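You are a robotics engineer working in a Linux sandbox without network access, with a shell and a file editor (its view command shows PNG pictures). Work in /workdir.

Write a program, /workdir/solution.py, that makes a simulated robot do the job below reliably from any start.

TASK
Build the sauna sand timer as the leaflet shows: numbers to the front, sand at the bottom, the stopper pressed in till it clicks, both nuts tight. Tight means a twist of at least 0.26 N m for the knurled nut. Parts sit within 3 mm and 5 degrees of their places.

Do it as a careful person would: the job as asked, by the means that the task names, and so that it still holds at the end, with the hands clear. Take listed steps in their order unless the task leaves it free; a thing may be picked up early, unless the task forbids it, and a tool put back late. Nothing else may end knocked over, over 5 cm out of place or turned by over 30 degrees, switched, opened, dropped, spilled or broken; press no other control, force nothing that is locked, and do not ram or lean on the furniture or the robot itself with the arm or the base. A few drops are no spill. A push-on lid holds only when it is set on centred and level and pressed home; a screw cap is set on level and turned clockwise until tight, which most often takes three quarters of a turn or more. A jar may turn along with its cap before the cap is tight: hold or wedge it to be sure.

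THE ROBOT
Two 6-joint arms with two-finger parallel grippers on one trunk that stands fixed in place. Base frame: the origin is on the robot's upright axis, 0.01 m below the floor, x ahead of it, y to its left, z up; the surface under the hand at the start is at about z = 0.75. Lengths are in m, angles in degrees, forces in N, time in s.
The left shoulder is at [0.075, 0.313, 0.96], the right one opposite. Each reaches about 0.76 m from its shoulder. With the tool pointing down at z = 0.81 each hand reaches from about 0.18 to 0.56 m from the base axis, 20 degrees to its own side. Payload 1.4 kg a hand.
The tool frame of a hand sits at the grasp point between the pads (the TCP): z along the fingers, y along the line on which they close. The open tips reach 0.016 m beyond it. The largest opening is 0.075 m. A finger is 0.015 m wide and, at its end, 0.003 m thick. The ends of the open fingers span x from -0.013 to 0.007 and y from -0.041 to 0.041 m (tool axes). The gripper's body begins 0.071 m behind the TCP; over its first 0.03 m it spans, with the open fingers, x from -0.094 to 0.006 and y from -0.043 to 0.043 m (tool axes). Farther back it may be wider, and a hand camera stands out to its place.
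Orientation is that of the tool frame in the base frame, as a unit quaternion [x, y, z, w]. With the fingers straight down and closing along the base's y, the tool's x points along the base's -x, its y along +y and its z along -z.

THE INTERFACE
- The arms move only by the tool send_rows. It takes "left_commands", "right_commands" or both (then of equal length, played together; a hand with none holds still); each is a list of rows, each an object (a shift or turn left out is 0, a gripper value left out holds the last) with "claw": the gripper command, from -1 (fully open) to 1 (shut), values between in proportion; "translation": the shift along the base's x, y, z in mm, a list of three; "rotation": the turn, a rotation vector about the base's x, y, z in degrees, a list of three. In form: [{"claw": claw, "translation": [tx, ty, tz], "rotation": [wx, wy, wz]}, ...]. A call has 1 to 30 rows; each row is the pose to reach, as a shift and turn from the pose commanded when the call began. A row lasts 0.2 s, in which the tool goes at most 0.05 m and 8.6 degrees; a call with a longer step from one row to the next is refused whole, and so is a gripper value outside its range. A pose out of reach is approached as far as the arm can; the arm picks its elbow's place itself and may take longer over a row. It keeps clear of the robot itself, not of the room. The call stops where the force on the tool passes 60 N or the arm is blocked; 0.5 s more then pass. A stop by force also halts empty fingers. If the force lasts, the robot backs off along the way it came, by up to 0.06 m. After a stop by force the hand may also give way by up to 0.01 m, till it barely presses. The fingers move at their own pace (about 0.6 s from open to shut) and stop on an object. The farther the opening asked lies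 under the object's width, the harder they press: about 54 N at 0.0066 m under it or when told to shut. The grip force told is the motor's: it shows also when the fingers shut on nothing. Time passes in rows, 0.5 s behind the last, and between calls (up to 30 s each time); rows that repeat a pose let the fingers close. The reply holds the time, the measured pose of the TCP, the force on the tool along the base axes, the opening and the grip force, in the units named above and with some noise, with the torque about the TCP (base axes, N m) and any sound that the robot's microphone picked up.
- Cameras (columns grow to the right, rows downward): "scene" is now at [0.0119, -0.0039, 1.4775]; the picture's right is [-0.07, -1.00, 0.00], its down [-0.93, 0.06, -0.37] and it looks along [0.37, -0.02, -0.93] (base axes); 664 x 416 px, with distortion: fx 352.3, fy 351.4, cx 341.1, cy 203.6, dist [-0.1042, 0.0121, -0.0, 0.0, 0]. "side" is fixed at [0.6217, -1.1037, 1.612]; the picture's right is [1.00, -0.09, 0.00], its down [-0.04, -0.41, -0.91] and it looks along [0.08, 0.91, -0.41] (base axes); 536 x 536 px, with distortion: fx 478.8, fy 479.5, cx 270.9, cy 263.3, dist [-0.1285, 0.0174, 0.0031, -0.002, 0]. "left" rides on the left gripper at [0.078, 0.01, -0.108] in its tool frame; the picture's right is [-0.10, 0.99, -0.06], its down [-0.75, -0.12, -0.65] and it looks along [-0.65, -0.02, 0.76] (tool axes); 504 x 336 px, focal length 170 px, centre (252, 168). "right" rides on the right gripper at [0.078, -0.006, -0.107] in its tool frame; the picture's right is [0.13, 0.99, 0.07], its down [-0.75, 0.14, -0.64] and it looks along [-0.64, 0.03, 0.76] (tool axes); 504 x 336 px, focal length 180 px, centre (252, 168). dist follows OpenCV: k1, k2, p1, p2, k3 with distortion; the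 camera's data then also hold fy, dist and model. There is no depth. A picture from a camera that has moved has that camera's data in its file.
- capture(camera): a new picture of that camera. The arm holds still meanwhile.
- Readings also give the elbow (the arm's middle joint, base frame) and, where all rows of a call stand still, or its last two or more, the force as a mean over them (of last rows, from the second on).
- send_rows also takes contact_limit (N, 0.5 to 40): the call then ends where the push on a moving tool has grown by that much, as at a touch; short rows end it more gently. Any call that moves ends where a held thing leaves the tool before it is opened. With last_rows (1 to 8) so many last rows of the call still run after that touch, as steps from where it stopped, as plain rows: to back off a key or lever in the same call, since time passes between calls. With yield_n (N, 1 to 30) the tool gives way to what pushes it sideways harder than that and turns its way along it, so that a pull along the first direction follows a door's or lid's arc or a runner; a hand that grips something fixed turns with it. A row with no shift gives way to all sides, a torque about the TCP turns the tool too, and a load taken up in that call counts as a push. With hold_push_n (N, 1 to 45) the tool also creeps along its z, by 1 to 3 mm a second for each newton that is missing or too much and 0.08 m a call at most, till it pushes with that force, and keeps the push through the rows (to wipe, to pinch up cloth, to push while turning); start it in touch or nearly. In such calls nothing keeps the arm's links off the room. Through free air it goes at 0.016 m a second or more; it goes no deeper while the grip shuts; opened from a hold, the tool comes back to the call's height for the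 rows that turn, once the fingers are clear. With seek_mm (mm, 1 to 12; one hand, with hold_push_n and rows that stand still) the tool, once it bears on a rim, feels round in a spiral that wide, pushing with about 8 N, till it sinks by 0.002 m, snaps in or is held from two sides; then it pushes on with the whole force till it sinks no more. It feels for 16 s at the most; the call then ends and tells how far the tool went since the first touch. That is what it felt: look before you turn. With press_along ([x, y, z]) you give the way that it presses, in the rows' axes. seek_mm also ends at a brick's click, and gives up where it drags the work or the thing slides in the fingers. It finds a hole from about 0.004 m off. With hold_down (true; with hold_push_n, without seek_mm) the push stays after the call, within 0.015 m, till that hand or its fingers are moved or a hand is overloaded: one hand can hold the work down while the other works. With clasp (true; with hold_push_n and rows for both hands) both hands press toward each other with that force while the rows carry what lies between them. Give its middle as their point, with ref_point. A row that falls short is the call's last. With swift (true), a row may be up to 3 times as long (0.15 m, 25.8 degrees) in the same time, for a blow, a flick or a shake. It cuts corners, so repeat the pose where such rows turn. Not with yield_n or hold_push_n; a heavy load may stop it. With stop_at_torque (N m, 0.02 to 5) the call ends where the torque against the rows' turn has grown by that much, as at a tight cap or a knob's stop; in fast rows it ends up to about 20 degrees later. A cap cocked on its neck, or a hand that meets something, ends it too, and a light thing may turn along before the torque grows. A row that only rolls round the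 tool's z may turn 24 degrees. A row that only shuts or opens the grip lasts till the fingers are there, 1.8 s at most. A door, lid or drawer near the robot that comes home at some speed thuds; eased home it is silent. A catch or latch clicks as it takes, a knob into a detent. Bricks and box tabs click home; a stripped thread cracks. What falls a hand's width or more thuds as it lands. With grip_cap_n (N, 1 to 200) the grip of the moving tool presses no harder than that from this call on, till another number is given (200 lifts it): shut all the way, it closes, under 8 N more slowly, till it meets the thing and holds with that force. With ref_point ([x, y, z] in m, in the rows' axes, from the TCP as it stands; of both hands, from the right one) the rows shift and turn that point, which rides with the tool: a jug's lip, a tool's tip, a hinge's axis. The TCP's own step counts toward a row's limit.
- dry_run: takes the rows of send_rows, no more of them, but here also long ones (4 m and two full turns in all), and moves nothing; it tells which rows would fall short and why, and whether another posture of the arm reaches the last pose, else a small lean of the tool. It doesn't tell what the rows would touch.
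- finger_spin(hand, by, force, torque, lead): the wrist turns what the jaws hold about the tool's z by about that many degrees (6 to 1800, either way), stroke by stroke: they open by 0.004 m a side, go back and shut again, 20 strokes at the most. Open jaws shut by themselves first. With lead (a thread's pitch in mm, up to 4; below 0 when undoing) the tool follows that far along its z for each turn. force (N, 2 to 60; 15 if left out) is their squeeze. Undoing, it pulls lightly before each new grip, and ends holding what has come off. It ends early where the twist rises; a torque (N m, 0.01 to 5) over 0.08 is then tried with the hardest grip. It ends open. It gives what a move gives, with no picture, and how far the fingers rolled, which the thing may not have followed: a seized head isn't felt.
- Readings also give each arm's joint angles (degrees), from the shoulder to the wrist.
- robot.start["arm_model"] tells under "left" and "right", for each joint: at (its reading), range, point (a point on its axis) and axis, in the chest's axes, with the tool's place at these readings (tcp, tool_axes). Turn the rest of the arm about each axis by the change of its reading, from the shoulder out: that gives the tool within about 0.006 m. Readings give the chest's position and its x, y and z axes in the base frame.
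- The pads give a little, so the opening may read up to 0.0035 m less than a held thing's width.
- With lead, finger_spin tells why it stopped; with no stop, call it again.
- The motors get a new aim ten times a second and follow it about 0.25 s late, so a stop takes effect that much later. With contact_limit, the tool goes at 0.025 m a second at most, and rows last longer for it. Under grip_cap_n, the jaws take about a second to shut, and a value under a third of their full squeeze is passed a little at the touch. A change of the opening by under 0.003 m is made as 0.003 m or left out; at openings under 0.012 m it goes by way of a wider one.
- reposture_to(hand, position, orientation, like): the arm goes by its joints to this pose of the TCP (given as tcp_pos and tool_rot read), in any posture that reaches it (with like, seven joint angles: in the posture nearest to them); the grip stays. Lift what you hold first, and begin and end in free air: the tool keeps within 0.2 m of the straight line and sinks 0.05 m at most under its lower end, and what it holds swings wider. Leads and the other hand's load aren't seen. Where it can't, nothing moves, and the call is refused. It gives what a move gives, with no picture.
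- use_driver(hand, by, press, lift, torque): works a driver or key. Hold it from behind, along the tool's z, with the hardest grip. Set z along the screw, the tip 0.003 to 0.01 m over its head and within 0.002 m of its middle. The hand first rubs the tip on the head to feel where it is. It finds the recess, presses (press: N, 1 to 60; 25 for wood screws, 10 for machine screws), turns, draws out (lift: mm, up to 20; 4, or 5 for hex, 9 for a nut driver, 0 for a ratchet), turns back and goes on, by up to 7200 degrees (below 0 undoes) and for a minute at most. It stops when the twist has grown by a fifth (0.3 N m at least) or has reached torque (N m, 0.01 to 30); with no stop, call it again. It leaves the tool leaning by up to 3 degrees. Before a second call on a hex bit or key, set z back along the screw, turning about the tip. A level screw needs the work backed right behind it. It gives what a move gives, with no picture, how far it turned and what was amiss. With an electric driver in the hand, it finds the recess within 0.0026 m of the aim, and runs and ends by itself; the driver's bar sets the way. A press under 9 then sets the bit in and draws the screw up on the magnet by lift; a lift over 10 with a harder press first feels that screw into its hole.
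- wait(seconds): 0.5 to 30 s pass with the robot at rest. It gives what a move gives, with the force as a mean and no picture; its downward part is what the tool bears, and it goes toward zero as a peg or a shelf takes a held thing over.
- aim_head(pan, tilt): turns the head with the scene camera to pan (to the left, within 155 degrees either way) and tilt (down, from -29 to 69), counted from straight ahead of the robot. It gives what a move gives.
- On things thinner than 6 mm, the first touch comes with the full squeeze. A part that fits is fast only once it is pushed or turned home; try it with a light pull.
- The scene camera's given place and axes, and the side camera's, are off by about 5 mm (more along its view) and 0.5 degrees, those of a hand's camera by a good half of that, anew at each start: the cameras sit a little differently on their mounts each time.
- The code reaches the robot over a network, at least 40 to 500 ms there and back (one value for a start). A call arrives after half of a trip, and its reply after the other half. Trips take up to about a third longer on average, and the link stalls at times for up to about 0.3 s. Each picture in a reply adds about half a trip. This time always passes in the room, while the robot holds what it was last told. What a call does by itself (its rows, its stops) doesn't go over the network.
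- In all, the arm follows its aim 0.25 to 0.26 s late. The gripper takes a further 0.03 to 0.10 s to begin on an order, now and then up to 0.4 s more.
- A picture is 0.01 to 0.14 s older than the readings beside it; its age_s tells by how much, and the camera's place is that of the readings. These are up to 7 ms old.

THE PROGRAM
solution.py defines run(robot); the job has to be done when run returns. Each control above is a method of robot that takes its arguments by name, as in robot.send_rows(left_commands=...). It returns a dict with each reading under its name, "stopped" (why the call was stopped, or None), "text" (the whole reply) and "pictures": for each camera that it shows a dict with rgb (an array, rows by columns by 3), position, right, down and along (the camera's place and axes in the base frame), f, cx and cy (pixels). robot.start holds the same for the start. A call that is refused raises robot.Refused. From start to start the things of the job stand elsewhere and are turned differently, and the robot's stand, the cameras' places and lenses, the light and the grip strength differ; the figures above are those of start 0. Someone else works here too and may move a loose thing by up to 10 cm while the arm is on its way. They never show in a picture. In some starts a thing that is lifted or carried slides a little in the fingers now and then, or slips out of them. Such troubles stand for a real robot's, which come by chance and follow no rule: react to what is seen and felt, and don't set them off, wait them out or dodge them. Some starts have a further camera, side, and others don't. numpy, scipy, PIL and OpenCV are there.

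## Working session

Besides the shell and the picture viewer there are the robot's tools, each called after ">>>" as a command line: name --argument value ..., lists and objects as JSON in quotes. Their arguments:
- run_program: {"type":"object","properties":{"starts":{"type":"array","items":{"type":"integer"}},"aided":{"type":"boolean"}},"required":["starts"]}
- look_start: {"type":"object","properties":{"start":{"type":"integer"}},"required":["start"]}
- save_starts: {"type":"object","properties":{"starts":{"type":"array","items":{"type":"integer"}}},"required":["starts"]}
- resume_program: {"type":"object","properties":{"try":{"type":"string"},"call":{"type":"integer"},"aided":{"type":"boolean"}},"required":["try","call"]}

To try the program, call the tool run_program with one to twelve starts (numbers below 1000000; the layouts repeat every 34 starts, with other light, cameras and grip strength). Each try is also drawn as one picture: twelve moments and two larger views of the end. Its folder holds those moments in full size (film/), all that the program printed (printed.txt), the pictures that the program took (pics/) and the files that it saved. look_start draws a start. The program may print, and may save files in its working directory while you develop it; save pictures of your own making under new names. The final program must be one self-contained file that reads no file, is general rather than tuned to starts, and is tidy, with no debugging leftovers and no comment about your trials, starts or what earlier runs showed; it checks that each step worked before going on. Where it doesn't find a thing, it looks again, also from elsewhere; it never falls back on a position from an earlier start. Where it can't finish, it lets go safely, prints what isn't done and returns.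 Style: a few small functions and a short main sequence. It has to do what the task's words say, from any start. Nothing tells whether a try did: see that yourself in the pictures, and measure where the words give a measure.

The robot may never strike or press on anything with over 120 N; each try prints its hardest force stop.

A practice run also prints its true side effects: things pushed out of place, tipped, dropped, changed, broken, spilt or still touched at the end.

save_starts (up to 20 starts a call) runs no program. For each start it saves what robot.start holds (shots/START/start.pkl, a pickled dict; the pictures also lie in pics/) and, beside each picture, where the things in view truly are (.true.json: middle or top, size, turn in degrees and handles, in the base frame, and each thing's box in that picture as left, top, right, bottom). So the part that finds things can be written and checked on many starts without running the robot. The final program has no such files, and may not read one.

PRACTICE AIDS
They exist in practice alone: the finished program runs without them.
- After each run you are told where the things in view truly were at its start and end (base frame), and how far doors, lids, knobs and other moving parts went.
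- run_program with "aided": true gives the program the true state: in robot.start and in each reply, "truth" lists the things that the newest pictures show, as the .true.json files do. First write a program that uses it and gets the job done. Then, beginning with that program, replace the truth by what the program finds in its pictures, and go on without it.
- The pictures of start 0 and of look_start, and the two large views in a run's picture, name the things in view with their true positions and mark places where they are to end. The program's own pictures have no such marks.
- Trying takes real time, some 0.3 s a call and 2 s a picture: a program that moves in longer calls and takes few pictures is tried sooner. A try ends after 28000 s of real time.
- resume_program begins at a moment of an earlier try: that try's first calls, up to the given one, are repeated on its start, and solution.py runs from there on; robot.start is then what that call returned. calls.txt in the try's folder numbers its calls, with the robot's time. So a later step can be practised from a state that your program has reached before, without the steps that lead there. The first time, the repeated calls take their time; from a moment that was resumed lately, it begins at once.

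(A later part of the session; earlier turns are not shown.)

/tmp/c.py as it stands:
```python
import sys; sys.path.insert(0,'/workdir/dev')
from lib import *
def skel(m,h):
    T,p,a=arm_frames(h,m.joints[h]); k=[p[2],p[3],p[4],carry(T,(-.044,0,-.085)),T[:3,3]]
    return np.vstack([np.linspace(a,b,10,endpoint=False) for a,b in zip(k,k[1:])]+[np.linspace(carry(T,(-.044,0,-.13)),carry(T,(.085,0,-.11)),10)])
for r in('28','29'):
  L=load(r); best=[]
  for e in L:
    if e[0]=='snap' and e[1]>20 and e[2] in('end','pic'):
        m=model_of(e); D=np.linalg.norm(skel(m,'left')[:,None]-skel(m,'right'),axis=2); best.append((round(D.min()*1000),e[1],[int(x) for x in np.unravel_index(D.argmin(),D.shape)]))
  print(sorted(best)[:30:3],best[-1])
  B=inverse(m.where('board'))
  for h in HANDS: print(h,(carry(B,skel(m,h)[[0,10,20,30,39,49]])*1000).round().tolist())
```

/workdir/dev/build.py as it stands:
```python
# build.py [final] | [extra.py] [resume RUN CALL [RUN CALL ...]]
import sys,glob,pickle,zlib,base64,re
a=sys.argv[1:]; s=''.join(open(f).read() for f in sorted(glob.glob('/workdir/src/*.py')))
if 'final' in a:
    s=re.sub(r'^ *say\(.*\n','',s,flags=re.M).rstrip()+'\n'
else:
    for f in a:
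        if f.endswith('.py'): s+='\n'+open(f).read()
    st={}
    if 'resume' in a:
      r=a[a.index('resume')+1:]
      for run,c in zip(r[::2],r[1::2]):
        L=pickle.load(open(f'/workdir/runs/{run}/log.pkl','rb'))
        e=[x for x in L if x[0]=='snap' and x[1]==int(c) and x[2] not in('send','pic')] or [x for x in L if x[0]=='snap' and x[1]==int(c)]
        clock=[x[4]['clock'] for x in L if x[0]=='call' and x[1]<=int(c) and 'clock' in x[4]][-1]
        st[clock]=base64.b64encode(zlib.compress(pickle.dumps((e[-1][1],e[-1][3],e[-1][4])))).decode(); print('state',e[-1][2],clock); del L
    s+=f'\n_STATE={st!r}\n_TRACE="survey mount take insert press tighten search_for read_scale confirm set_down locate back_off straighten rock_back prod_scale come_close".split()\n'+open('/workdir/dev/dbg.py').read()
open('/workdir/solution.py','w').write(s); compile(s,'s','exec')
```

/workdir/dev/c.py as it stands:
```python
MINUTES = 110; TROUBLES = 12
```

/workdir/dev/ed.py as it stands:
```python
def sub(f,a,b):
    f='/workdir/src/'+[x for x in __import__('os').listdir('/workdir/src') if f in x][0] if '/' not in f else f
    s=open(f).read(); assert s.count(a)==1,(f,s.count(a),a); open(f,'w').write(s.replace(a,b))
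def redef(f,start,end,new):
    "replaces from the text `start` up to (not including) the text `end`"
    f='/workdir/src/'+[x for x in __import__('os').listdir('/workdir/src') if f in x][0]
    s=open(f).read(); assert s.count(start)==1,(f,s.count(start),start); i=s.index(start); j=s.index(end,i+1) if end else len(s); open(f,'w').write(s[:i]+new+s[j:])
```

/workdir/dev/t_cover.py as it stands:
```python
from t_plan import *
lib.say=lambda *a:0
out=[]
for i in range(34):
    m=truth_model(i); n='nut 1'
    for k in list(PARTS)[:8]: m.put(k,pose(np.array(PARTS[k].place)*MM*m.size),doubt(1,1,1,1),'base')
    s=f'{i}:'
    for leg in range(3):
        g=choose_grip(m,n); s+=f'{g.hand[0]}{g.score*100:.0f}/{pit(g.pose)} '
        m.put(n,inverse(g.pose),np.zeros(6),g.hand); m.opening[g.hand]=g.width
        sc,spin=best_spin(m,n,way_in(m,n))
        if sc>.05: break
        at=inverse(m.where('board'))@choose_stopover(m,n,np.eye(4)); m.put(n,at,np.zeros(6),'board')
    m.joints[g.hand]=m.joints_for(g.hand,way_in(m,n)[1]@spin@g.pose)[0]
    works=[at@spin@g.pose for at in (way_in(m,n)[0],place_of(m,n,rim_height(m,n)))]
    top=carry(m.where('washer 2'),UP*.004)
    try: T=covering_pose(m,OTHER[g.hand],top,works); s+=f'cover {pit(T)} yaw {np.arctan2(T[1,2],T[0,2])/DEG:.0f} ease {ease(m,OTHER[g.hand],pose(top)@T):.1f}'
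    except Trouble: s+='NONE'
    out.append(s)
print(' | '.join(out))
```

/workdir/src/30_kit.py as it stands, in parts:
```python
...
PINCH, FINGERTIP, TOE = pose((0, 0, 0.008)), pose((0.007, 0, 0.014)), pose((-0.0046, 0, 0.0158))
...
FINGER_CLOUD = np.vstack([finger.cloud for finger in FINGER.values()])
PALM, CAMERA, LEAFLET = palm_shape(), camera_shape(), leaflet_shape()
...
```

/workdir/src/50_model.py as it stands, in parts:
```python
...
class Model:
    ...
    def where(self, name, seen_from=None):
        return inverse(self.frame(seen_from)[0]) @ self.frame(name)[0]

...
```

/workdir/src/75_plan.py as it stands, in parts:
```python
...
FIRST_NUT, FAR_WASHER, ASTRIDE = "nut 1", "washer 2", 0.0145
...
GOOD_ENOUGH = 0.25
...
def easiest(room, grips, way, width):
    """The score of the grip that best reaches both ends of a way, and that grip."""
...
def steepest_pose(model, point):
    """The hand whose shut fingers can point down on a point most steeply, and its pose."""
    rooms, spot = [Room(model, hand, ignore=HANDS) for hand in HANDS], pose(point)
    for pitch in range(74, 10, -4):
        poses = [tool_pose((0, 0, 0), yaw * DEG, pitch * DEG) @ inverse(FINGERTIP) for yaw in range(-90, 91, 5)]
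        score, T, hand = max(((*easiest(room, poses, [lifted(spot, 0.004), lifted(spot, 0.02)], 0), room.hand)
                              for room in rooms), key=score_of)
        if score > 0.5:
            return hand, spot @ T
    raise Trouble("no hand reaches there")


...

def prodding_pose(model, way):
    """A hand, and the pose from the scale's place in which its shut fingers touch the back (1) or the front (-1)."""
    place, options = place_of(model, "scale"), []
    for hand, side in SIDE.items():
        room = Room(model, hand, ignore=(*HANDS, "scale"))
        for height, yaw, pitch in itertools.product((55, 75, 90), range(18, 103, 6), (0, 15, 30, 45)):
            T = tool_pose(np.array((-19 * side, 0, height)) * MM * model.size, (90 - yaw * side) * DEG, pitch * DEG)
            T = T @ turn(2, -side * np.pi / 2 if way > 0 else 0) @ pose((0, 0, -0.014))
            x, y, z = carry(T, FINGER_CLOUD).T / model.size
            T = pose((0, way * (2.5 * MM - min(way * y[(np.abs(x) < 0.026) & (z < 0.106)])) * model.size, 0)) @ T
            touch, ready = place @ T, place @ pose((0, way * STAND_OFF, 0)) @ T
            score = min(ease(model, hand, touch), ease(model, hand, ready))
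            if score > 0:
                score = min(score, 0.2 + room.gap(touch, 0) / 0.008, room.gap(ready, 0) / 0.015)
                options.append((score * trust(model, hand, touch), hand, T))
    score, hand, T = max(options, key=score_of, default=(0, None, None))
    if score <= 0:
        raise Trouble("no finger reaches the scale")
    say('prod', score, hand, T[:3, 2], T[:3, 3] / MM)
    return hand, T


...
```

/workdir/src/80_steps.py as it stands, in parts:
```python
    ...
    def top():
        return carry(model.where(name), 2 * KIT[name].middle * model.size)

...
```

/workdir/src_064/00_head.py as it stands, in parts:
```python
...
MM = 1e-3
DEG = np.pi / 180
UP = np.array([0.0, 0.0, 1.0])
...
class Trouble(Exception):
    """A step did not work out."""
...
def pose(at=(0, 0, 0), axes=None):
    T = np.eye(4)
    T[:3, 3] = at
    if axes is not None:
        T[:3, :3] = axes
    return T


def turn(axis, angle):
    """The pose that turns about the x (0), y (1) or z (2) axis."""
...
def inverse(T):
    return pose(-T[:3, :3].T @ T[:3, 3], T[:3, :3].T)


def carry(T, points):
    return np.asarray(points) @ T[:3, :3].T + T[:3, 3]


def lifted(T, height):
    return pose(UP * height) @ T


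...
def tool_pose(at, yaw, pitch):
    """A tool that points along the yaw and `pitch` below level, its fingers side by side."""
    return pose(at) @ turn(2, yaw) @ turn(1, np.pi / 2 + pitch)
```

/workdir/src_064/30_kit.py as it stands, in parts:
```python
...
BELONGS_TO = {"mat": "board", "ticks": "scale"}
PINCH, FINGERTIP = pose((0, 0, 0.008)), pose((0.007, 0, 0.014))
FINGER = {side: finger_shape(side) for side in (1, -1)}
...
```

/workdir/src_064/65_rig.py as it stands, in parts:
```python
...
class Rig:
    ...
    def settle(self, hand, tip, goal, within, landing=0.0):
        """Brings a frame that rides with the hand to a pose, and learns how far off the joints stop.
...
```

```bash
cd /workdir; cat src/85_finish.py src/87_scale.py src/90_run.py; cat src/30_kit.py
```

```text
# ---------------------------------------------------------------- pressing and screwing

NUT_TURNS = 7
TIGHT = 0.26
# By how much a nut's twist has to pass that. Each time that the pads slip on it, less will do.
MARGINS = (0.12, 0.06, 0.03, 0.0)


def make_finger(rig, hand):
    """Shuts a hand where there is nothing for it to catch hold of."""
    rig.park(*HANDS)
    rig.shut(hand, 20)


def check_seat(rig, hand, name):
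    """Sees how deep a part sits in its place."""
    pictures = rig.look(hand)
    follow_shift(rig.model, pictures, name, doubt(0.5, 2, 0.5, 0))
    if is_gone(rig.model, pictures, name):
        rig.model.hang(name, "board")
        raise Trouble(f"the {name} has left its place")


def check_washer(rig, name):
    """Sees that a washer is still on its rod. A jolt to the light base can throw it off."""
    pictures = rig.look(come_close(rig, name, np.array((1, 0, -1))))
    if not confirm(rig, pictures, name, doubt(0.7, 0.5, 0.5, 0)):
        rig.model.hang(name, "board")
        raise Trouble(f"the {name} has left its rod")


def press(rig, name):
    """Presses straight down on a part, harder and harder, till it clicks."""
    model = rig.model

    def top():
        return carry(model.where(name), 2 * KIT[name].middle * model.size)

    hand, T = steepest_pose(model, top())
    make_finger(rig, hand)
    rig.travel(hand, lifted(T, 0.02))
    check_seat(rig, hand, name)
    rig.settle(hand, FINGERTIP, pose(top() + 0.003 * UP, T[:3, :3]), 1.5 * MM)
    joints, leaning = joint_angles(hand, rig.aim[hand])[0], rig.leaning(hand, model.joints[hand], FINGERTIP)
    for force in range(4, 57, 4):
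        rig.drive(hand, [joints + leaning * f for f in (force - 3, force - 2, force - 1, force, force)])
        drift = (model.where(hand) @ FINGERTIP)[:3, 3] - top()
        say(' press', force, rig.force(hand), drift / MM)
        if rig.heard_click or np.linalg.norm(drift[:2]) > 0.008:
            break
    rig.drive(hand, [joints + leaning * f for f in range(force + 2, -1, -3)])
    rig.slide(hand, lifted(T, 0.025), 0.005)
    model.loosen(name, doubt(0.3, 1.5, 0.5, 0))
    model.loosen("base", NUDGED)
    if not rig.heard_click:
        raise Trouble(f"the {name} did not click")


def run_down(rig, hand, name, stroke, limit):
    """Turns the gripped nut through one stroke. Gives the twist at its end, or None if the nut got stiff."""
    model = rig.model
    foot = pose(model.where(name)[:3, 3])
    offset = pose((inverse(foot @ stroke[0]) @ model.where(hand))[:3, 3] * (1, 0, 1))
    poses = [foot @ T @ offset for T in (stroke[0], between(stroke[0], stroke[1], 0.35), *stroke[1:])]
    for half in (poses[:len(poses) // 2 + 1], poses[len(poses) // 2:]):
        try:
            rig.guide(hand, half, STEADYING, stop_at_torque=limit)
        except Trouble:
            return None
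        say(' turned', rig.twist(hand, name), rig.force(hand), (model.where(hand) - half[-1])[:3, 3] / MM)
        if rig.twist(hand, name) > limit:
            return None
    return rig.twist(hand, name)


def wind_up(rig, hand, name, friction):
    """Turns the gripped nut on in small steps till it is well tight. Gives the twist that it bore."""
    model, twists, borne = rig.model, [0.0], 0.0
    start, foot = model.where(hand), model.where(name)[:3, 3]
    for count in range(1, 10):
        rig.guide(hand, [swung(start, foot, count * 5 * DEG)], STEADYING)
        twists.append(rig.twist(hand, name) - friction)
        say(' wind', twists[-1], rig.force(hand), (inverse(model.where(hand)) @ model.where(name))[:3, 3] / MM)
        borne = max(borne, np.mean(twists[-2:]))
        rolled_off = abs(model.where(name, hand)[0, 3] - carry(inverse(start), foot)[0]) > 0.005
        if borne > TIGHT + MARGINS[0] or rolled_off or count >= 4 and borne < 0.07:
            break
    return borne


def tighten(rig, name):
    """Runs a nut down its rod stroke by stroke, and turns it tight."""
    model, (hand, stroke) = rig.model, longest_stroke(rig.model, name)
    frictions, stiff, windings, per_turn = [0.05], False, [], 360 / STROKE_STEP / (len(stroke) - 1)
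    say('stroke', hand, len(stroke) * 8, np.arcsin(-stroke[0][2, 2]) / DEG)

    def foot(height=0.0):
        return pose(model.where(name)[:3, 3] + height * UP)

    rig.park(OTHER[hand])
    rig.open(hand, NUT_OPENING)
    rig.travel(hand, foot(0.025) @ stroke[0])
    for count in range(int(2 * NUT_TURNS * per_turn)):
        if count % 3 == 0 or stiff:
            check_seat(rig, hand, name)
            say(' nut', model.values[name][:3, 3] / MM / model.size)
        rig.settle(hand, PINCH, foot() @ stroke[0] @ PINCH, np.array([1.3, 1.3, 2]) * MM)
        rig.shut(hand, 200 if stiff else 40)
        if stiff:
            margin = np.take(MARGINS, sum(borne > TIGHT / 2 for borne in windings), mode="clip")
            windings.append(wind_up(rig, hand, name, np.median(frictions)))
            tight, stiff = windings[-1] > TIGHT + margin, windings[-1] > TIGHT / 2
            say('wound', count, tight, windings[-1], np.median(frictions), model.values[name][2, 3] / MM / model.size)
        else:
            twist = run_down(rig, hand, name, stroke, 0.18 + 0.03 * min(len(windings), 4))
            tight, stiff = False, twist is None or count > (NUT_TURNS + 1.5) * per_turn
            frictions += [] if stiff else [twist]
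        rig.open(hand, NUT_OPENING)
        if tight:
            rig.rise(hand, 0.03)
            return
        reached = np.argmin([np.linalg.norm(turn_between(T, model.where(hand))) for T in stroke])
        rig.follow(hand, [foot(0.007) @ T for T in stroke[reached::-1]])
        model.loosen(name, doubt(0, 0.7, 0, 0))
        model.loosen("base", NUDGED)
    raise Trouble(f"{name} did not get tight")


# ---------------------------------------------------------------- keeping the scale upright

def lean_of_scale(rig, hand):
    """Looks how far the scale's middle lies behind its place. Its slot is wide enough for it to lean either way."""
    model, pictures, trials = rig.model, rig.look(hand, unsure=["scale"]), []
    place = inverse(model.where("base")) @ place_of(model, "scale")
    for lean in np.linspace(-6, 6, 7) * DEG:
        trial = model.copy()
        trial.put("scale", place @ turn(0, lean), doubt(0.4, 0.3, 1.5, 0.5) * (1, 1, 1, 1, 0.1, 1), "base")
        trial.fit(pictures, ["scale"])
        trials.append((edge_lengths(trial, pictures, "scale")[0], trial))
    say('leans', *[f'{t.values["scale"][1, 2] / DEG:.1f}:{s:.0f}' for s, t in trials])
    model.adopt(max(trials, key=score_of)[1])
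    say('lean', carry(inverse(place) @ model.values["scale"], KIT["scale"].middle)[1] / MM, sighting(model, pictures, "scale"))
    if not is_seen(model, pictures, "scale"):
        raise Trouble("the scale can't be seen in its slot")
    return carry(inverse(place) @ model.values["scale"], KIT["scale"].middle)[1]


def prod_scale(rig, way):
    """Pushes the scale from behind (1) or from the front (-1), bit by bit, till it stands."""
    model, (hand, touch) = rig.model, prodding_pose(rig.model, way)

    def goal(distance):
        return place_of(model, "scale") @ pose((0, way * distance, 0)) @ touch

    make_finger(rig, hand)
    rig.travel(hand, goal(STAND_OFF))
    rig.look(hand, unsure=["scale"])
    for distance in np.array([15, 9, 6, *np.arange(4, -4.1, -1)]) * MM:
        rig.nudge(hand, 0.8 * (goal(distance) - model.where(hand))[:3, 3])
        say(' prod', distance / MM, (inverse(place_of(model, "scale")) @ model.where(hand) - touch)[:3, 3] / MM, rig.force(hand))
        if distance < 5 * MM and way * lean_of_scale(rig, hand) < 0.9 * MM:
            break
    rig.slide(hand, pose((goal(STAND_OFF) - goal(0))[:3, 3]) @ rig.command(hand), 0.004)


def rock_back(rig):
    """Tips the built timer back a little, since no finger gets in front of the scale any more."""
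    model, base = rig.model, rig.model.where("base")
    hand, T = steepest_pose(model, carry(base, np.array((0, -45, 118)) * MM * model.size))
    room, along = Room(model, hand, ignore=HANDS), base[:3, :3] @ unit(np.array([0, 1, 0.38]))
    touch = min((pose(base[:3, 1] * reach * MM) @ T for reach in range(25)), key=lambda at: abs(room.gap(at, 0)))
    make_finger(rig, hand)
    rig.travel(hand, lifted(T, 0.012))
    rig.look(hand)
    rig.settle(hand, FINGERTIP, T @ FINGERTIP, 2 * MM)
    start = rig.command(hand)
    for _ in range(10):
        left = 0.009 - (model.where(hand) - touch)[:3, 3] @ along
        say(' rock', left / MM, rig.force(hand))
        if left < 0.7 * MM:
            break
        rig.slide(hand, pose(along * np.clip(0.6 * left, 1.5 * MM, 0.01)) @ rig.command(hand), 2 * MM)
    rig.slide(hand, start, 2 * MM)
    model.loosen("base", NUDGED)


def straighten(rig, name):
    """Looks at the scale from the side, and stands it up if it leans."""
    model = rig.model
    for upright in np.linspace(1.7, 2.4, 8) * MM:
        lean = lean_of_scale(rig, come_close(rig, name, model.where("base")[:3, 0]))
        if abs(lean) < upright:
            return
        if lean < 0 and model.parents["crossbar"] == "base":
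            rock_back(rig)
        else:
            prod_scale(rig, np.sign(lean))
    raise Trouble(f"the {name} keeps leaning")


def faces_front(rig):
    read_scale(rig)
    return np.diag(rig.model.values["scale"]).min() > 0


def check_scale(rig, name):
    """Sees that the numbers face the front. A lean doesn't hold up the work, since it is seen to again at the end."""
    if not faces_front(rig):
        back_off(rig)
        if not faces_front(rig):
            rig.model.hang(name, "board")
            raise Trouble(f"the {name} is the wrong way round")
    with contextlib.suppress(Trouble):
        straighten(rig, name)


# ---------------------------------------------------------------- the job

# The parts in the leaflet's order, and what is done to each once it is in its place.
STEPS = [("scale", check_scale), ("glass", None), ("spindle 1", None), ("spindle 2", None),
         ("crossbar", None), ("stopper", press), ("washer 1", None), ("washer 2", None), ("nut 1", None),
         ("washer 2", check_washer), ("nut 1", tighten), ("washer 2", check_washer), ("nut 2", tighten),
         ("scale", straighten)]
TRIES = 8


def back_off(rig):
    """Brings both hands up out of the work, opens those that hold no part, and notes a part that was lost."""
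    model = rig.model
    if "board" in model.values:
        model.loosen("board", doubt(2, 0, 0, 0.3))
    for hand in set(HANDS) - rig.parked:
        load = rig.load(hand)
        model.mishaps[hand].append(model.where(hand))
        with contextlib.suppress(Trouble):
            if not load and model.opening[hand] > EMPTY:
                rig.open(hand, model.opening[hand] + min(PLAYS))
            rig.rise(hand, 0.03)
        if load and model.opening[hand] < EMPTY:
            model.put(load[0], pose(on_mat(model, load[0])), resting_doubt(load[0]), "board")


def fit(rig, name, finish):
    """Mounts a part and finishes it off, and tries again after a mishap."""
    rig.after_mishap = False
    for _ in range(TRIES):
        try:
            mount(rig, name)
            return finish and finish(rig, name)
        except Trouble as trouble:
            print(f"{name.capitalize()}: {trouble}.")
            back_off(rig)
            rig.after_mishap = True
    raise Trouble(f"too much went wrong with the {name}")


def leave(rig):
    """Puts back what is still held, and takes the hands away."""
    back_off(rig)
    for hand in HANDS:
        with contextlib.suppress(Trouble):
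            if rig.load(hand):
                set_down(rig, rig.load(hand)[0], landing=0.03)
        with contextlib.suppress(Trouble):
            rig.park(hand)


def run(robot):
    rig, todo = Rig(robot), list(STEPS)
    try:
        survey(rig)
        while todo:
            fit(rig, *todo[0])
            todo.pop(0)
        rig.park(*HANDS)
        print("The sand timer is built.")
    except Trouble as trouble:
        print(f"Stopped: {trouble}. Not done:", ", ".join(dict(todo)))
        leave(rig)
# ---------------------------------------------------------------- the kit and the hands
# Sizes in mm for a kit of size 1. Each thing's frame sits in the middle of its foot;
# on the board and the base, x runs to the robot's right and y away from it.

RODS = ((-56, -3), (56, -3))
SEAT, SLOT = (0, -3), (0, 20.2)
BASE_TOP, ROD_TOP, PEG_TOP = 20, 146.4, 30
JIG, GLASS_HOLDER, SCALE_HOLDER = (0, 33.5), (-190, 90.5), (-300, 90.5)
SPINDLE_PEGS, WASHER_PEGS, RAILS = ((-290, -50), (-190, -50)), ((240, 0), (310, 0)), ((210, 97), (280, 97))


def mirrored(half):
    """A whole profile from its lower half."""
    return half + [(r, 2 * half[-1][1] - z) for r, z in half[-2::-1]]


def board_shape():
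    board = Shape(3).outline(oblong(711.4, 311.4, 0))
    for side in (1, -1):
        board.box(12, 46, 0, 8.7, (side * 81.7, JIG[1]))
        for row in (1, -1):
            board.box(40, 12, 0, 8.7, (side * 55, JIG[1] + row * 37.7))
    for spindle_peg, washer_peg, rail in zip(SPINDLE_PEGS, WASHER_PEGS, RAILS):
        board.turned([(3.6, 0), (3.6, PEG_TOP)], spindle_peg, 16).turned([(7, 0), (7, 8)], washer_peg, 16)
        board.box(10, 60, 0, 8, rail)
    return board.box(50, 50, 0, 15.9, GLASS_HOLDER).box(70, 30, 0, 15.8, SCALE_HOLDER)


def base_shape():
    base = Shape(1.5).box(150, 62, 0, BASE_TOP)
    for rod in RODS:
        base.turned([(3.95, BASE_TOP), (3.95, ROD_TOP - 2.6), (3.1, ROD_TOP)], rod, 24)
    return base.outline(circle(13.55, BASE_TOP, SEAT)).outline(oblong(50.9, 6, BASE_TOP, SLOT))


def scale_shape():
    """The scale, with the lower edge of the label on its front."""
    return Shape(1.5).box(50, 5, 0, 106).edges([(-24, -2.5, 15)], [(24, -2.5, 15)], [(0, -1, 0)] * 2)


def ticks_shape():
    """The middle lines of the ticks that are printed on the scale's front."""
    starts = [(x, -2.5, z) for x in (-22, 14) for z in (24.3, 39.3, 54.3)]
    return Shape(1).edges(starts, np.add(starts, (8, 0, 0)), [(0, -1, 0)] * 2)


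def crossbar_shape():
    crossbar = Shape(1.5).box(150, 44, 0, 14).outline(circle(13.9, 14)).outline(circle(19.2, 14))
    crossbar.solids.clear()
    for side in (1, -1):
        crossbar.outline(circle(4.6, 14, (side * 56, 0)))
        for length, width, at in ((62, 44, (side * 44, 0)), (28, 8, (0, side * 18))):
            crossbar.solid(np.vstack([oblong(length, width, z, at) for z in (0, 14)]))
    return crossbar


def finger_shape(side):
    finger, mirror = Shape(), np.array([1, side, 1])
    for line in ([(7.3, 0, 14), (7.3, 1.7, 12.6), (7.1, 6.3, -12.2), (7.9, 12.5, -29.2), (7.8, 20.6, -48.2)],
                 [(10.3, 20, -54.2), (12.6, 18.8, -60.2)],
                 [(-4.6, 0, 15.8), (-18.6, 0, -0.2), (-31.6, 0, -21.2), (-39.9, 0, -34.2)]):
        finger.edges(line[:-1] * mirror, line[1:] * mirror, [(1, 0, 0), (1, 0, 0)])
    # The tip, the shank and the heel, each by its corners' x, thickness and z.
    for piece in ([(7.3, 2.7, 15.6), (-4.6, 2.7, 15.8), (-18.6, 0, 0), (7.3, 6.5, -13), (-27, 6.5, -13)],
                  [(7.3, 6, -11), (-25, 6, -11), (8, 21, -50), (11, 20, -71), (-75, 24, -71)],
                  [(-45, 14, -38), (-98, 22, -62), (-98, 22, -74), (-45, 24, -74)]):
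        finger.solid(np.vstack([piece * mirror, piece * np.array([1, 0, 1])]))
    return finger


def palm_shape():
    palm = Shape(4).box(102, 96, -101, -71, (-44, 0))
    return palm.hull(np.vstack([circle(34, z, (-44, 0), 8) for z in (-100, -200)]))


def camera_shape():
    return Shape(3).box(32, 46, -135, -100, (88, 0)).box(100, 30, -145, -115, (40, 0))


def leaflet_shape():
    """The room in which the leaflet may stand behind the board."""
    return Shape(8).hull([(x, y, z) for x in (-300, 300) for y, z in ((195, 0), (265, 255), (300, 255), (300, 0))])


SPINDLE = Shape(1.5).turned(mirrored([(10.5, 0), (10.5, 11.8), (8.15, 16.2), (10.44, 21), (8.66, 27.3),
                                      (10.41, 40), (10.5, 50)])).outline(circle(4.4, 100))
WASHER = Shape(1.2).turned([(12, 0), (12, 4.3)]).outline(circle(4.4, 4.3))
NUT = Shape(1.2).turned([(13, 0), (13, 13), (11.4, 15.4), (5.5, 18)])
KIT = {
    "mat": Shape(3).outline(oblong(711.4, 311.4, 0)),
    "board": board_shape(),
    "base": base_shape(),
    "scale": scale_shape(),
    "ticks": ticks_shape(),
    "glass": Shape(1.5).turned([(12.3, 1.5), (12.3, 36.3)])
                       .turned(mirrored([(13, 0), (13, 40.2), (6.7, 52), (2.9, 58)]), opaque=False),
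    "spindle 1": SPINDLE, "spindle 2": SPINDLE,
    "crossbar": crossbar_shape(),
    "stopper": Shape(1.5).turned([(12.6, 0), (13.3, 7), (17, 7), (17, 19.8), (13.8, 23)]),
    "washer 1": WASHER, "washer 2": WASHER,
    "nut 1": NUT, "nut 2": NUT,
}
BELONGS_TO = {"mat": "board", "ticks": "scale"}
PINCH, FINGERTIP, TOE = pose((0, 0, 0.008)), pose((0.007, 0, 0.014)), pose((-0.0046, 0, 0.0158))
FINGER = {side: finger_shape(side) for side in (1, -1)}
FINGERS = {f"{hand} finger {side}": (hand, side) for hand in HANDS for side in (1, -1)}
FINGER_CLOUD = np.vstack([finger.cloud for finger in FINGER.values()])
PALM, CAMERA, LEAFLET = palm_shape(), camera_shape(), leaflet_shape()
CHEST = Shape(8).box(40, 800, 860, 960, (140, 0))
SHAPES = {**KIT, **{name: FINGER[side] for name, (_, side) in FINGERS.items()}, "left": PALM, "right": PALM}
```

```bash
cd /workdir; cat src/10_arm.py; ls runs | tail -30; ls runs/$(ls runs | grep 064 | head -1) runs/$(ls runs | grep 064 | head -1)/film; cat dev/t_plan.py
```

```text
# ---------------------------------------------------------------- the arms' geometry

JOINT_LOW = np.array([-148, -88, 2, -88, 2, -118]) * DEG
JOINT_HIGH = np.array([173, 118, 175, 88, 178, 118]) * DEG
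SHOULDER_OUT, UPPER_ARM, FOREARM, ELBOW_RISE, WRIST = 0.02, 0.264, 0.245, 0.06, 0.074
WRIST_TO_TCP = np.array([0.044, 0.0, 0.1663])
FULL_OPENING = 0.075


def arm_root(hand):
    return np.array([0.06, 0.3 * SIDE[hand], 0.96])


def arm_frames(hand, q):
    """The tool's pose, and each joint's point and axis."""
    s = SIDE[hand]
    links = ((arm_root(hand), 2, -s, 0), ((SHOULDER_OUT, 0, 0), 1, 1, 0),
             ((0, 0, UPPER_ARM), 1, 1, np.pi / 2), ((FOREARM, 0, ELBOW_RISE), 1, 1, 0),
             ((WRIST, 0, 0), 2, s, np.pi / 2), ((0, 0, 0), 0, -s, 0))
    T, points, axes = np.eye(4), [], []
    for angle, (offset, axis, sign, zero) in zip(q, links):
        T = T @ pose(offset) @ turn(axis, sign * (angle - zero))
        points.append(T[:3, 3])
        axes.append(sign * T[:3, axis])
    return T @ turn(1, np.pi / 2) @ pose(WRIST_TO_TCP), np.array(points), np.array(axes)


def corner_angle(a, b, opposite):
    return np.arccos(max(-1, min(1, (a * a + b * b - opposite * opposite) / (2 * a * b))))


def joint_angles(hand, T):
    """The joint angles for a tool pose, and how much of the arm's length is left over."""
    s, z = SIDE[hand], T[:3, 2]
    wrist = carry(T, -WRIST_TO_TCP) - arm_root(hand)
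    swing = np.arctan2(wrist[1], wrist[0])
    ahead, beside = turn(2, swing)[:3, :2].T
    pitch = np.arctan2(-z[2], z @ ahead)
    lean = np.arcsin(np.clip(z @ beside, -1, 1))
    out = wrist @ ahead - SHOULDER_OUT - WRIST * np.cos(pitch)
    rise = wrist[2] + WRIST * np.sin(pitch)
    a, b, d = UPPER_ARM, np.hypot(FOREARM, ELBOW_RISE), np.hypot(out, rise)
    shoulder = np.arctan2(out, rise) - corner_angle(a, d, b)
    elbow = np.pi - corner_angle(a, b, d) + np.arctan2(ELBOW_RISE, FOREARM)
    y = (turn(2, swing) @ turn(1, pitch) @ turn(2, lean))[:3, :3].T @ T[:3, 1]
    q = [-s * swing, shoulder, elbow, pitch - shoulder - elbow + np.pi / 2,
         np.pi / 2 + s * lean, -s * np.arctan2(y[2], y[1])]
    return np.array(q), a + b - d


062_start206
062_start213
062_start226
062_start37
063_start204
063_start212
063_start214
063_start215
063_start221
063_start222
063_start224
063_start225
064_start204
064_start212
064_start227
064_start228
064_start229
064_start230
064_start231
064_start233
064_start234
064_start235
064_start236
064_start237
065_start228
066_start228
a_1
a_28
b_1
b_28
runs/064_start204:
calls.txt
film
film.png
log.pkl
log.txt
pics
printed.txt
solution.py

runs/064_start204/film:
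00_0s.png
01_37s.png
02_113s.png
03_172s.png
04_285s.png
05_501s.png
06_614s.png
07_795s.png
08_979s.png
09_1215s.png
10_1622s.png
11_1762s.png
from lib import *
import lib
def truth_model(i):
    TT,k=layout(i); m=Model(); m.values['size'][0]=k
    for h in HANDS: m.read(h,PARKED[h],.075); m.put(h+' lens',pose((.078,0,-.108),np.array([[0,1,0],[-.76,0,-.65],[-.65,0,.76]]).T),doubt(1,1,1,1),h)
    m.put('board',TT['board'],doubt(1,1,1,1))
    for a in('spindle','washer','nut'):
        if (inverse(TT['board'])@TT[a+' 1'])[0,3]**2>(inverse(TT['board'])@TT[a+' 2'])[0,3]**2: TT[a+' 1'],TT[a+' 2']=TT[a+' 2'],TT[a+' 1']
    TT['crossbar'][2,3]=TT['board'][2,3]+.008*k
    for n in ['base',*PARTS]: m.put(n,inverse(TT['board'])@TT[n],doubt(1,1,1,1),'board')
    return m
def pit(T): return round(np.degrees(np.arcsin(-T[2,2])))
if __name__=='__main__':
  lib.say=lambda *a:0
  for i in map(int,sys.argv[1:]):
    m=truth_model(i); t0=time.time(); out=[]
    for n in list(PARTS)[:int(os.environ.get("N",99))]:
        s=n[:2]+':'
        try:
            if n=='scale' and direct_grip(m,n).score<GOOD_ENOUGH:
                m.parts[PROP]=ON_PEG; g=direct_grip(m,PROP); s+=f'(peg {is_pegged(m):d} {g.hand[0]}{g.score*100:.0f}/{pit(g.pose)})'
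                if g.score>.1: m.put(PROP,pose(np.array(ON_PEG.place)*MM*m.size),doubt(1,1,1,1),'board')
                m.parts[PROP]=PARTS[PROP]
            for leg in range(4):
                g=choose_grip(m,n); s+=f'{g.hand[0]}{g.score*100:.0f}/{pit(g.pose)}'+('w' if n=='crossbar' and g.width<.03 else 'f' if g.width<.006 else '')
                m.put(n,inverse(g.pose),np.zeros(6),g.hand); m.opening[g.hand]=g.width
                if g.firm and best_spin(m,n,way_in(m,n))[0]>.05: break
                at=inverse(m.where('board'))@choose_stopover(m,n,np.eye(4)); m.put(n,at,np.zeros(6),'board'); s+=f'>{at[0,3]*1000:.0f},{heading(at)/DEG:.0f}>'
        except Trouble as e: s+='FAIL'
        m.put(n,pose(np.array(PARTS[n].place)*MM*m.size),doubt(1,1,1,1),'base')
        if n=='stopper': h,T=steepest_pose(m,carry(m.where(n),UP*.023*m.size)); s+=f'[{h[0]}{pit(T)}]'
        if 'nut' in n: h,S=longest_stroke(m,n); s+=f'[{h[0]}{pit(S[0])},{len(S)*8}]'
        out.append(s)
    print(f'{i:2d}',' '.join(out),f'{time.time()-t0:.0f}s',flush=True)
```

View /workdir/runs/064_start204/film.png

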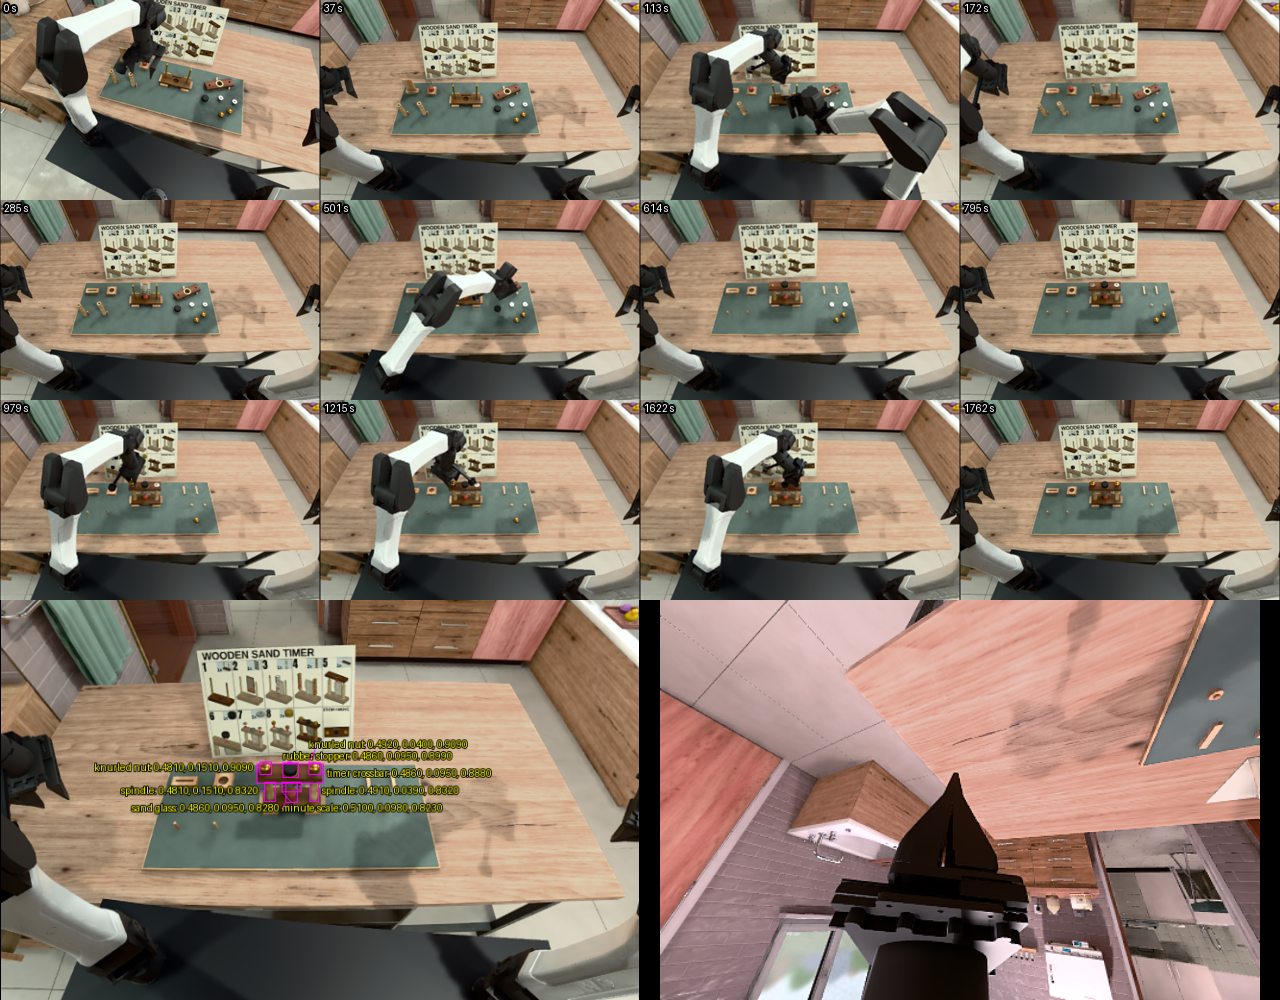

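```bash
cd /workdir/dev; export OMP_NUM_THREADS=1 OPENBLAS_NUM_THREADS=1; cat ed.py; cat > t_x.py <<'E'
from lib import *
for p in (15,30,46,62,80):
    T=tool_pose((0,0,0),0,p*DEG); c=carry(T,FINGER_CLOUD); i=c[:,2].argmin(); print(p,FINGER_CLOUD[i]/MM,c[i]/MM, carry(T,CAMERA.corners)[:,2].min()/MM,carry(T,PALM.corners)[:,0].max()/MM)
E
python t_x.py; grep -n "TOE" ../src/*.py; head -20 lib.py
```

```text
def sub(f,a,b):
    f='/workdir/src/'+[x for x in __import__('os').listdir('/workdir/src') if f in x][0] if '/' not in f else f
    s=open(f).read(); assert s.count(a)==1,(f,s.count(a),a); open(f,'w').write(s.replace(a,b))
def redef(f,start,end,new):
    "replaces from the text `start` up to (not including) the text `end`"
    f='/workdir/src/'+[x for x in __import__('os').listdir('/workdir/src') if f in x][0]
    s=open(f).read(); assert s.count(start)==1,(f,s.count(start),start); i=s.index(start); j=s.index(end,i+1) if end else len(s); open(f,'w').write(s[:i]+new+s[j:])
15 [ 7.3  0.  15.6] [ 13.1791   0.     -11.0888] -74.57438142381105 -43.9929243817844
30 [ 7.3  0.  15.6] [  9.86    0.    -14.122] -40.066641993581655 -13.987803668695175
46 [ 7.3  0.  15.6] [  5.5855   0.     -16.2927] -0.3104904938706481 19.016536729583024
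62 [ 7.3  0.  15.6] [  0.8782   0.     -17.2011] 39.46971675616007 50.547540363799826
80 [ 7.3  0.  15.6] [ -4.4802   0.     -16.6306] 80.42136482386006 81.2277159218077
../src/30_kit.py:104:PINCH, FINGERTIP, TOE = pose((0, 0, 0.008)), pose((0.007, 0, 0.014)), pose((-0.0046, 0, 0.0158))
../src/75_plan.py:240:    poses = [turn(2, yaw * DEG) @ tool_pose((2 * MM, 0, 0), 0, pitch * DEG) @ inverse(TOE)
../src/80_steps.py:195:        rig.settle(hand, TOE, pose(top() + height * UP) @ T @ TOE, 1.5 * MM + height / 10, landing=3 * MM)
../src/80_steps.py:198:    say('covered', ((model.where(hand) @ TOE)[:3, 3] - top()) / MM, rig.force(hand), T[:3, 2], model.opening[hand] / MM)
import sys; sys.path.insert(0,'/workdir/dev')
from u import *
import time
say=print
for _f in sorted(glob.glob('/workdir/src/*.py')): exec(compile(open(_f).read(),_f,'exec'))
def tpose(o,h): return pose(o[h+'_tcp_pos'],Rotation.from_quat(o[h+'_tool_rot']).as_matrix())
def draw(m,p,names,s=3,box=None):
    im=cv2.resize((255*(p.rgb[...,::-1]/255)**.7).astype(np.uint8),None,fx=s,fy=s,interpolation=cv2.INTER_CUBIC)
    for o in m.outlines([p],names):
        for u in o.uv: cv2.circle(im,tuple((((u+.5)*s-.5)*16).astype(int)),8 if s<4 else 20,(255,0,255),-1,cv2.LINE_AA,4)
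    if box is not None:
        c=p.project(carry(inverse(m.camera_frame(p)[0]),box[0]))*s; im=cv2.getRectSubPix(im,box[1],tuple(np.round(c)+.5))
    return im if p.camera=='scene' else im[::-1,::-1].copy()

def rundir(r): return sorted(glob.glob(f'/workdir/runs/{r}'))[-1] if '_' in r else sorted(glob.glob(f'/workdir/runs/*_start{r}'))[-1]
def load(r): return pickle.load(open(rundir(r)+'/log.pkl','rb'))
def model_of(e):
    return revive(e[3])
def revive(v):
    m=Model(); vars(m).update(copy.deepcopy(v))
```

```bash
cd /workdir/dev; export OMP_NUM_THREADS=1 OPENBLAS_NUM_THREADS=1; cat > /tmp/e.py <<'E'
from ed import *
sub('kit','PINCH, FINGERTIP, TOE = pose((0, 0, 0.008)), pose((0.007, 0, 0.014)), pose((-0.0046, 0, 0.0158))','PINCH, FINGERTIP = pose((0, 0, 0.008)), pose((0.007, 0, 0.014))')
sub('plan','''inverse(TOE)
             for yaw in range(-90, 91, 10) for pitch in (46, 54, 62)]''','''inverse(FINGERTIP)
             for yaw in range(-100, 101, 10) for pitch in (42, 34, 26)]''')
sub('steps','rig.settle(hand, TOE, pose(top() + height * UP) @ T @ TOE, 1.5 * MM + height / 10, landing=3 * MM)','rig.settle(hand, FINGERTIP, pose(top() + height * UP) @ T @ FINGERTIP, 1.5 * MM + height / 10, landing=3 * MM)')
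E
PYTHONPATH=. python /tmp/e.py; time python t_cover.py
```

```text
0:r87/48 cover 26 yaw -40 ease 1.0 | 1:r91/54 cover 26 yaw -60 ease 1.0 | 2:r80/42 cover 26 yaw -40 ease 1.0 | 3:r86/48 cover 26 yaw -60 ease 1.0 | 4:r88/48 cover 26 yaw -50 ease 1.0 | 5:r90/54 cover 26 yaw -70 ease 1.0 | 6:r87/48 cover 26 yaw -50 ease 1.0 | 7:r87/48 cover 26 yaw -50 ease 1.0 | 8:r99/66 cover 26 yaw -70 ease 1.0 | 9:r82/42 cover 26 yaw -40 ease 1.0 | 10:r96/60 cover 26 yaw -60 ease 1.0 | 11:r100/66 cover 26 yaw -70 ease 1.0 | 12:r82/42 cover 26 yaw -40 ease 1.0 | 13:r90/54 cover 26 yaw -50 ease 1.0 | 14:r95/60 cover 26 yaw -50 ease 1.0 | 15:r91/54 cover 26 yaw -50 ease 1.0 | 16:r96/66 cover 26 yaw -80 ease 1.0 | 17:r98/66 cover 26 yaw -80 ease 1.0 | 18:r100/66 cover 26 yaw -70 ease 1.0 | 19:r90/54 cover 26 yaw -50 ease 1.0 | 20:r98/66 cover 26 yaw -60 ease 1.0 | 21:r98/66 cover 26 yaw -70 ease 1.0 | 22:r90/54 cover 26 yaw -60 ease 1.0 | 23:r100/66 cover 26 yaw -80 ease 1.0 | 24:r100/66 cover 26 yaw -60 ease 1.0 | 25:r91/54 cover 26 yaw -70 ease 1.0 | 26:r98/66 cover 26 yaw -70 ease 1.0 | 27:r83/42 cover 26 yaw -50 ease 1.0 | 28:r100/66 cover 26 yaw -70 ease 1.0 | 29:r98/66 cover 26 yaw -50 ease 1.0 | 30:r87/48 cover 26 yaw -30 ease 1.0 | 31:r100/66 cover 26 yaw -80 ease 1.0 | 32:r95/60 cover 26 yaw -70 ease 1.0 | 33:r91/54 cover 26 yaw -50 ease 1.0
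real	0m10.132s
user	0m10.085s
sys	0m0.044s
```

```bash
cd /workdir/dev; export OMP_NUM_THREADS=1 OPENBLAS_NUM_THREADS=1; cat > /tmp/e.py <<'E'
from ed import *
redef('plan','''    poses = [turn(2, yaw * DEG) @ tool_pose((2 * MM''','def prodding_pose','''    for pitch in (42, 34, 26):
        poses = [turn(2, yaw * DEG) @ tool_pose((2 * MM, 0, 0), 0, pitch * DEG) @ inverse(FINGERTIP)
                 for yaw in range(-100, 101, 10)]
        score, T = easiest(room, poses, [lifted(spot, 0.01), lifted(spot, 0.03)], ASTRIDE)
        if score > GOOD_ENOUGH:
            return T
    raise Trouble(f"the {hand} hand has no room there")


''')
sub('steps','model.where(hand) @ TOE)','model.where(hand) @ FINGERTIP)')
E
PYTHONPATH=. python /tmp/e.py; time python t_cover.py | sed 's/cover //g; s/ ease 1.0//g'; cat t_fh.py
```

```text
0:r87/48 42 yaw -90 | 1:r91/54 34 yaw -70 | 2:r80/42 42 yaw -80 | 3:r86/48 34 yaw -80 | 4:r88/48 34 yaw -70 | 5:r90/54 34 yaw -80 | 6:r87/48 34 yaw -80 | 7:r87/48 34 yaw -80 | 8:r99/66 26 yaw -70 | 9:r82/42 34 yaw -70 | 10:r96/60 34 yaw -90 | 11:r100/66 34 yaw -90 | 12:r82/42 42 yaw -80 | 13:r90/54 34 yaw -60 | 14:r95/60 34 yaw -80 | 15:r91/54 34 yaw -70 | 16:r96/66 34 yaw -100 | 17:r98/66 26 yaw -80 | 18:r100/66 34 yaw -90 | 19:r90/54 34 yaw -80 | 20:r98/66 34 yaw -100 | 21:r98/66 34 yaw -100 | 22:r90/54 34 yaw -70 | 23:r100/66 26 yaw -80 | 24:r100/66 34 yaw -90 | 25:r91/54 34 yaw -80 | 26:r98/66 26 yaw -70 | 27:r83/42 42 yaw -90 | 28:r100/66 34 yaw -90 | 29:r98/66 26 yaw -50 | 30:r87/48 42 yaw -80 | 31:r100/66 26 yaw -80 | 32:r95/60 34 yaw -90 ease 0.8 | 33:r91/54 34 yaw -70
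from lib import *
import lib
np.set_printoptions(precision=1,suppress=True,linewidth=200)
lib.say=lambda *a: a[0] in os.environ.get('SAY','SHIFTED') and print('    ',*[round(x,2) if isinstance(x,float) else x for x in a])
for f in sys.argv[2:]: exec(f,vars(lib))
for r in sys.argv[1].split():
    L=load(r); n=0
    for c,cams,tr in looks(L):
        rig=rig_for_look(L,c); m=rig.model; h=m.parents.get('scale')
        if h not in HANDS or m.opening[h]>0.01: continue
        n+=1
        if n>7: break
        lib.look_in_hand(rig,'scale',cams); T=m.where('scale'); t=tr['minute scale']
        print(r,c,len(cams),'yaw err %.1f'%((heading(T)/DEG-t['yaw']+90)%180-90),'tilt %.1f'%(np.arccos(T[2,2])/DEG),t['tilt'],(carry(T,KIT['scale'].middle*m.size)-t['centre'])/MM)
real	0m10.948s
user	0m10.758s
sys	0m0.129s
```

```bash
cd /workdir/dev; export OMP_NUM_THREADS=1 OPENBLAS_NUM_THREADS=1; time python t_fh.py "064_start230 064_start228" 2>&1 | tail -22; python build.py c.py
```

```text
064_start230 37 1 yaw err -0.5 tilt 0.9 1 [ 2.7 -2.9  0.9]
064_start230 44 2 yaw err -0.1 tilt 0.9 0 [ 2.  -3.5  1.4]
064_start230 48 2 yaw err -0.6 tilt 1.0 1 [ 1.6 -1.5  1.8]
064_start230 68 2 yaw err -0.2 tilt 0.9 1 [ 2.3 -3.9 15. ]
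     SHIFTED scale [ 9.5 -0.5  8.9] [ 0.   4.8 -0.2]
064_start230 81 2 yaw err 0.2 tilt 4.7 2 [ 1.1 -3.9  2.2]
064_start230 93 2 yaw err -0.6 tilt 0.6 2 [ 1.6 -2.5 15.2]
064_start230 105 2 yaw err -0.3 tilt 0.2 2 [ 1.7 -2.4 14.7]
064_start228 35 1 yaw err 0.0 tilt 1.7 2 [-5.1 -2.2  6.4]
064_start228 42 2 yaw err -0.2 tilt 0.5 1 [-1.8  1.6  5.2]
064_start228 47 2 yaw err 0.4 tilt 0.5 0 [-1.2  1.3  6. ]
064_start228 57 2 yaw err -0.4 tilt 3.4 8 [-1.2  3.6  6.8]
064_start228 72 2 yaw err 0.4 tilt 0.6 6 [-1.1  2.8  6.7]
064_start228 82 2 yaw err -0.4 tilt 2.8 6 [-0.7  2.5  5.7]
real	0m7.372s
user	0m6.927s
sys	0m0.499s
```

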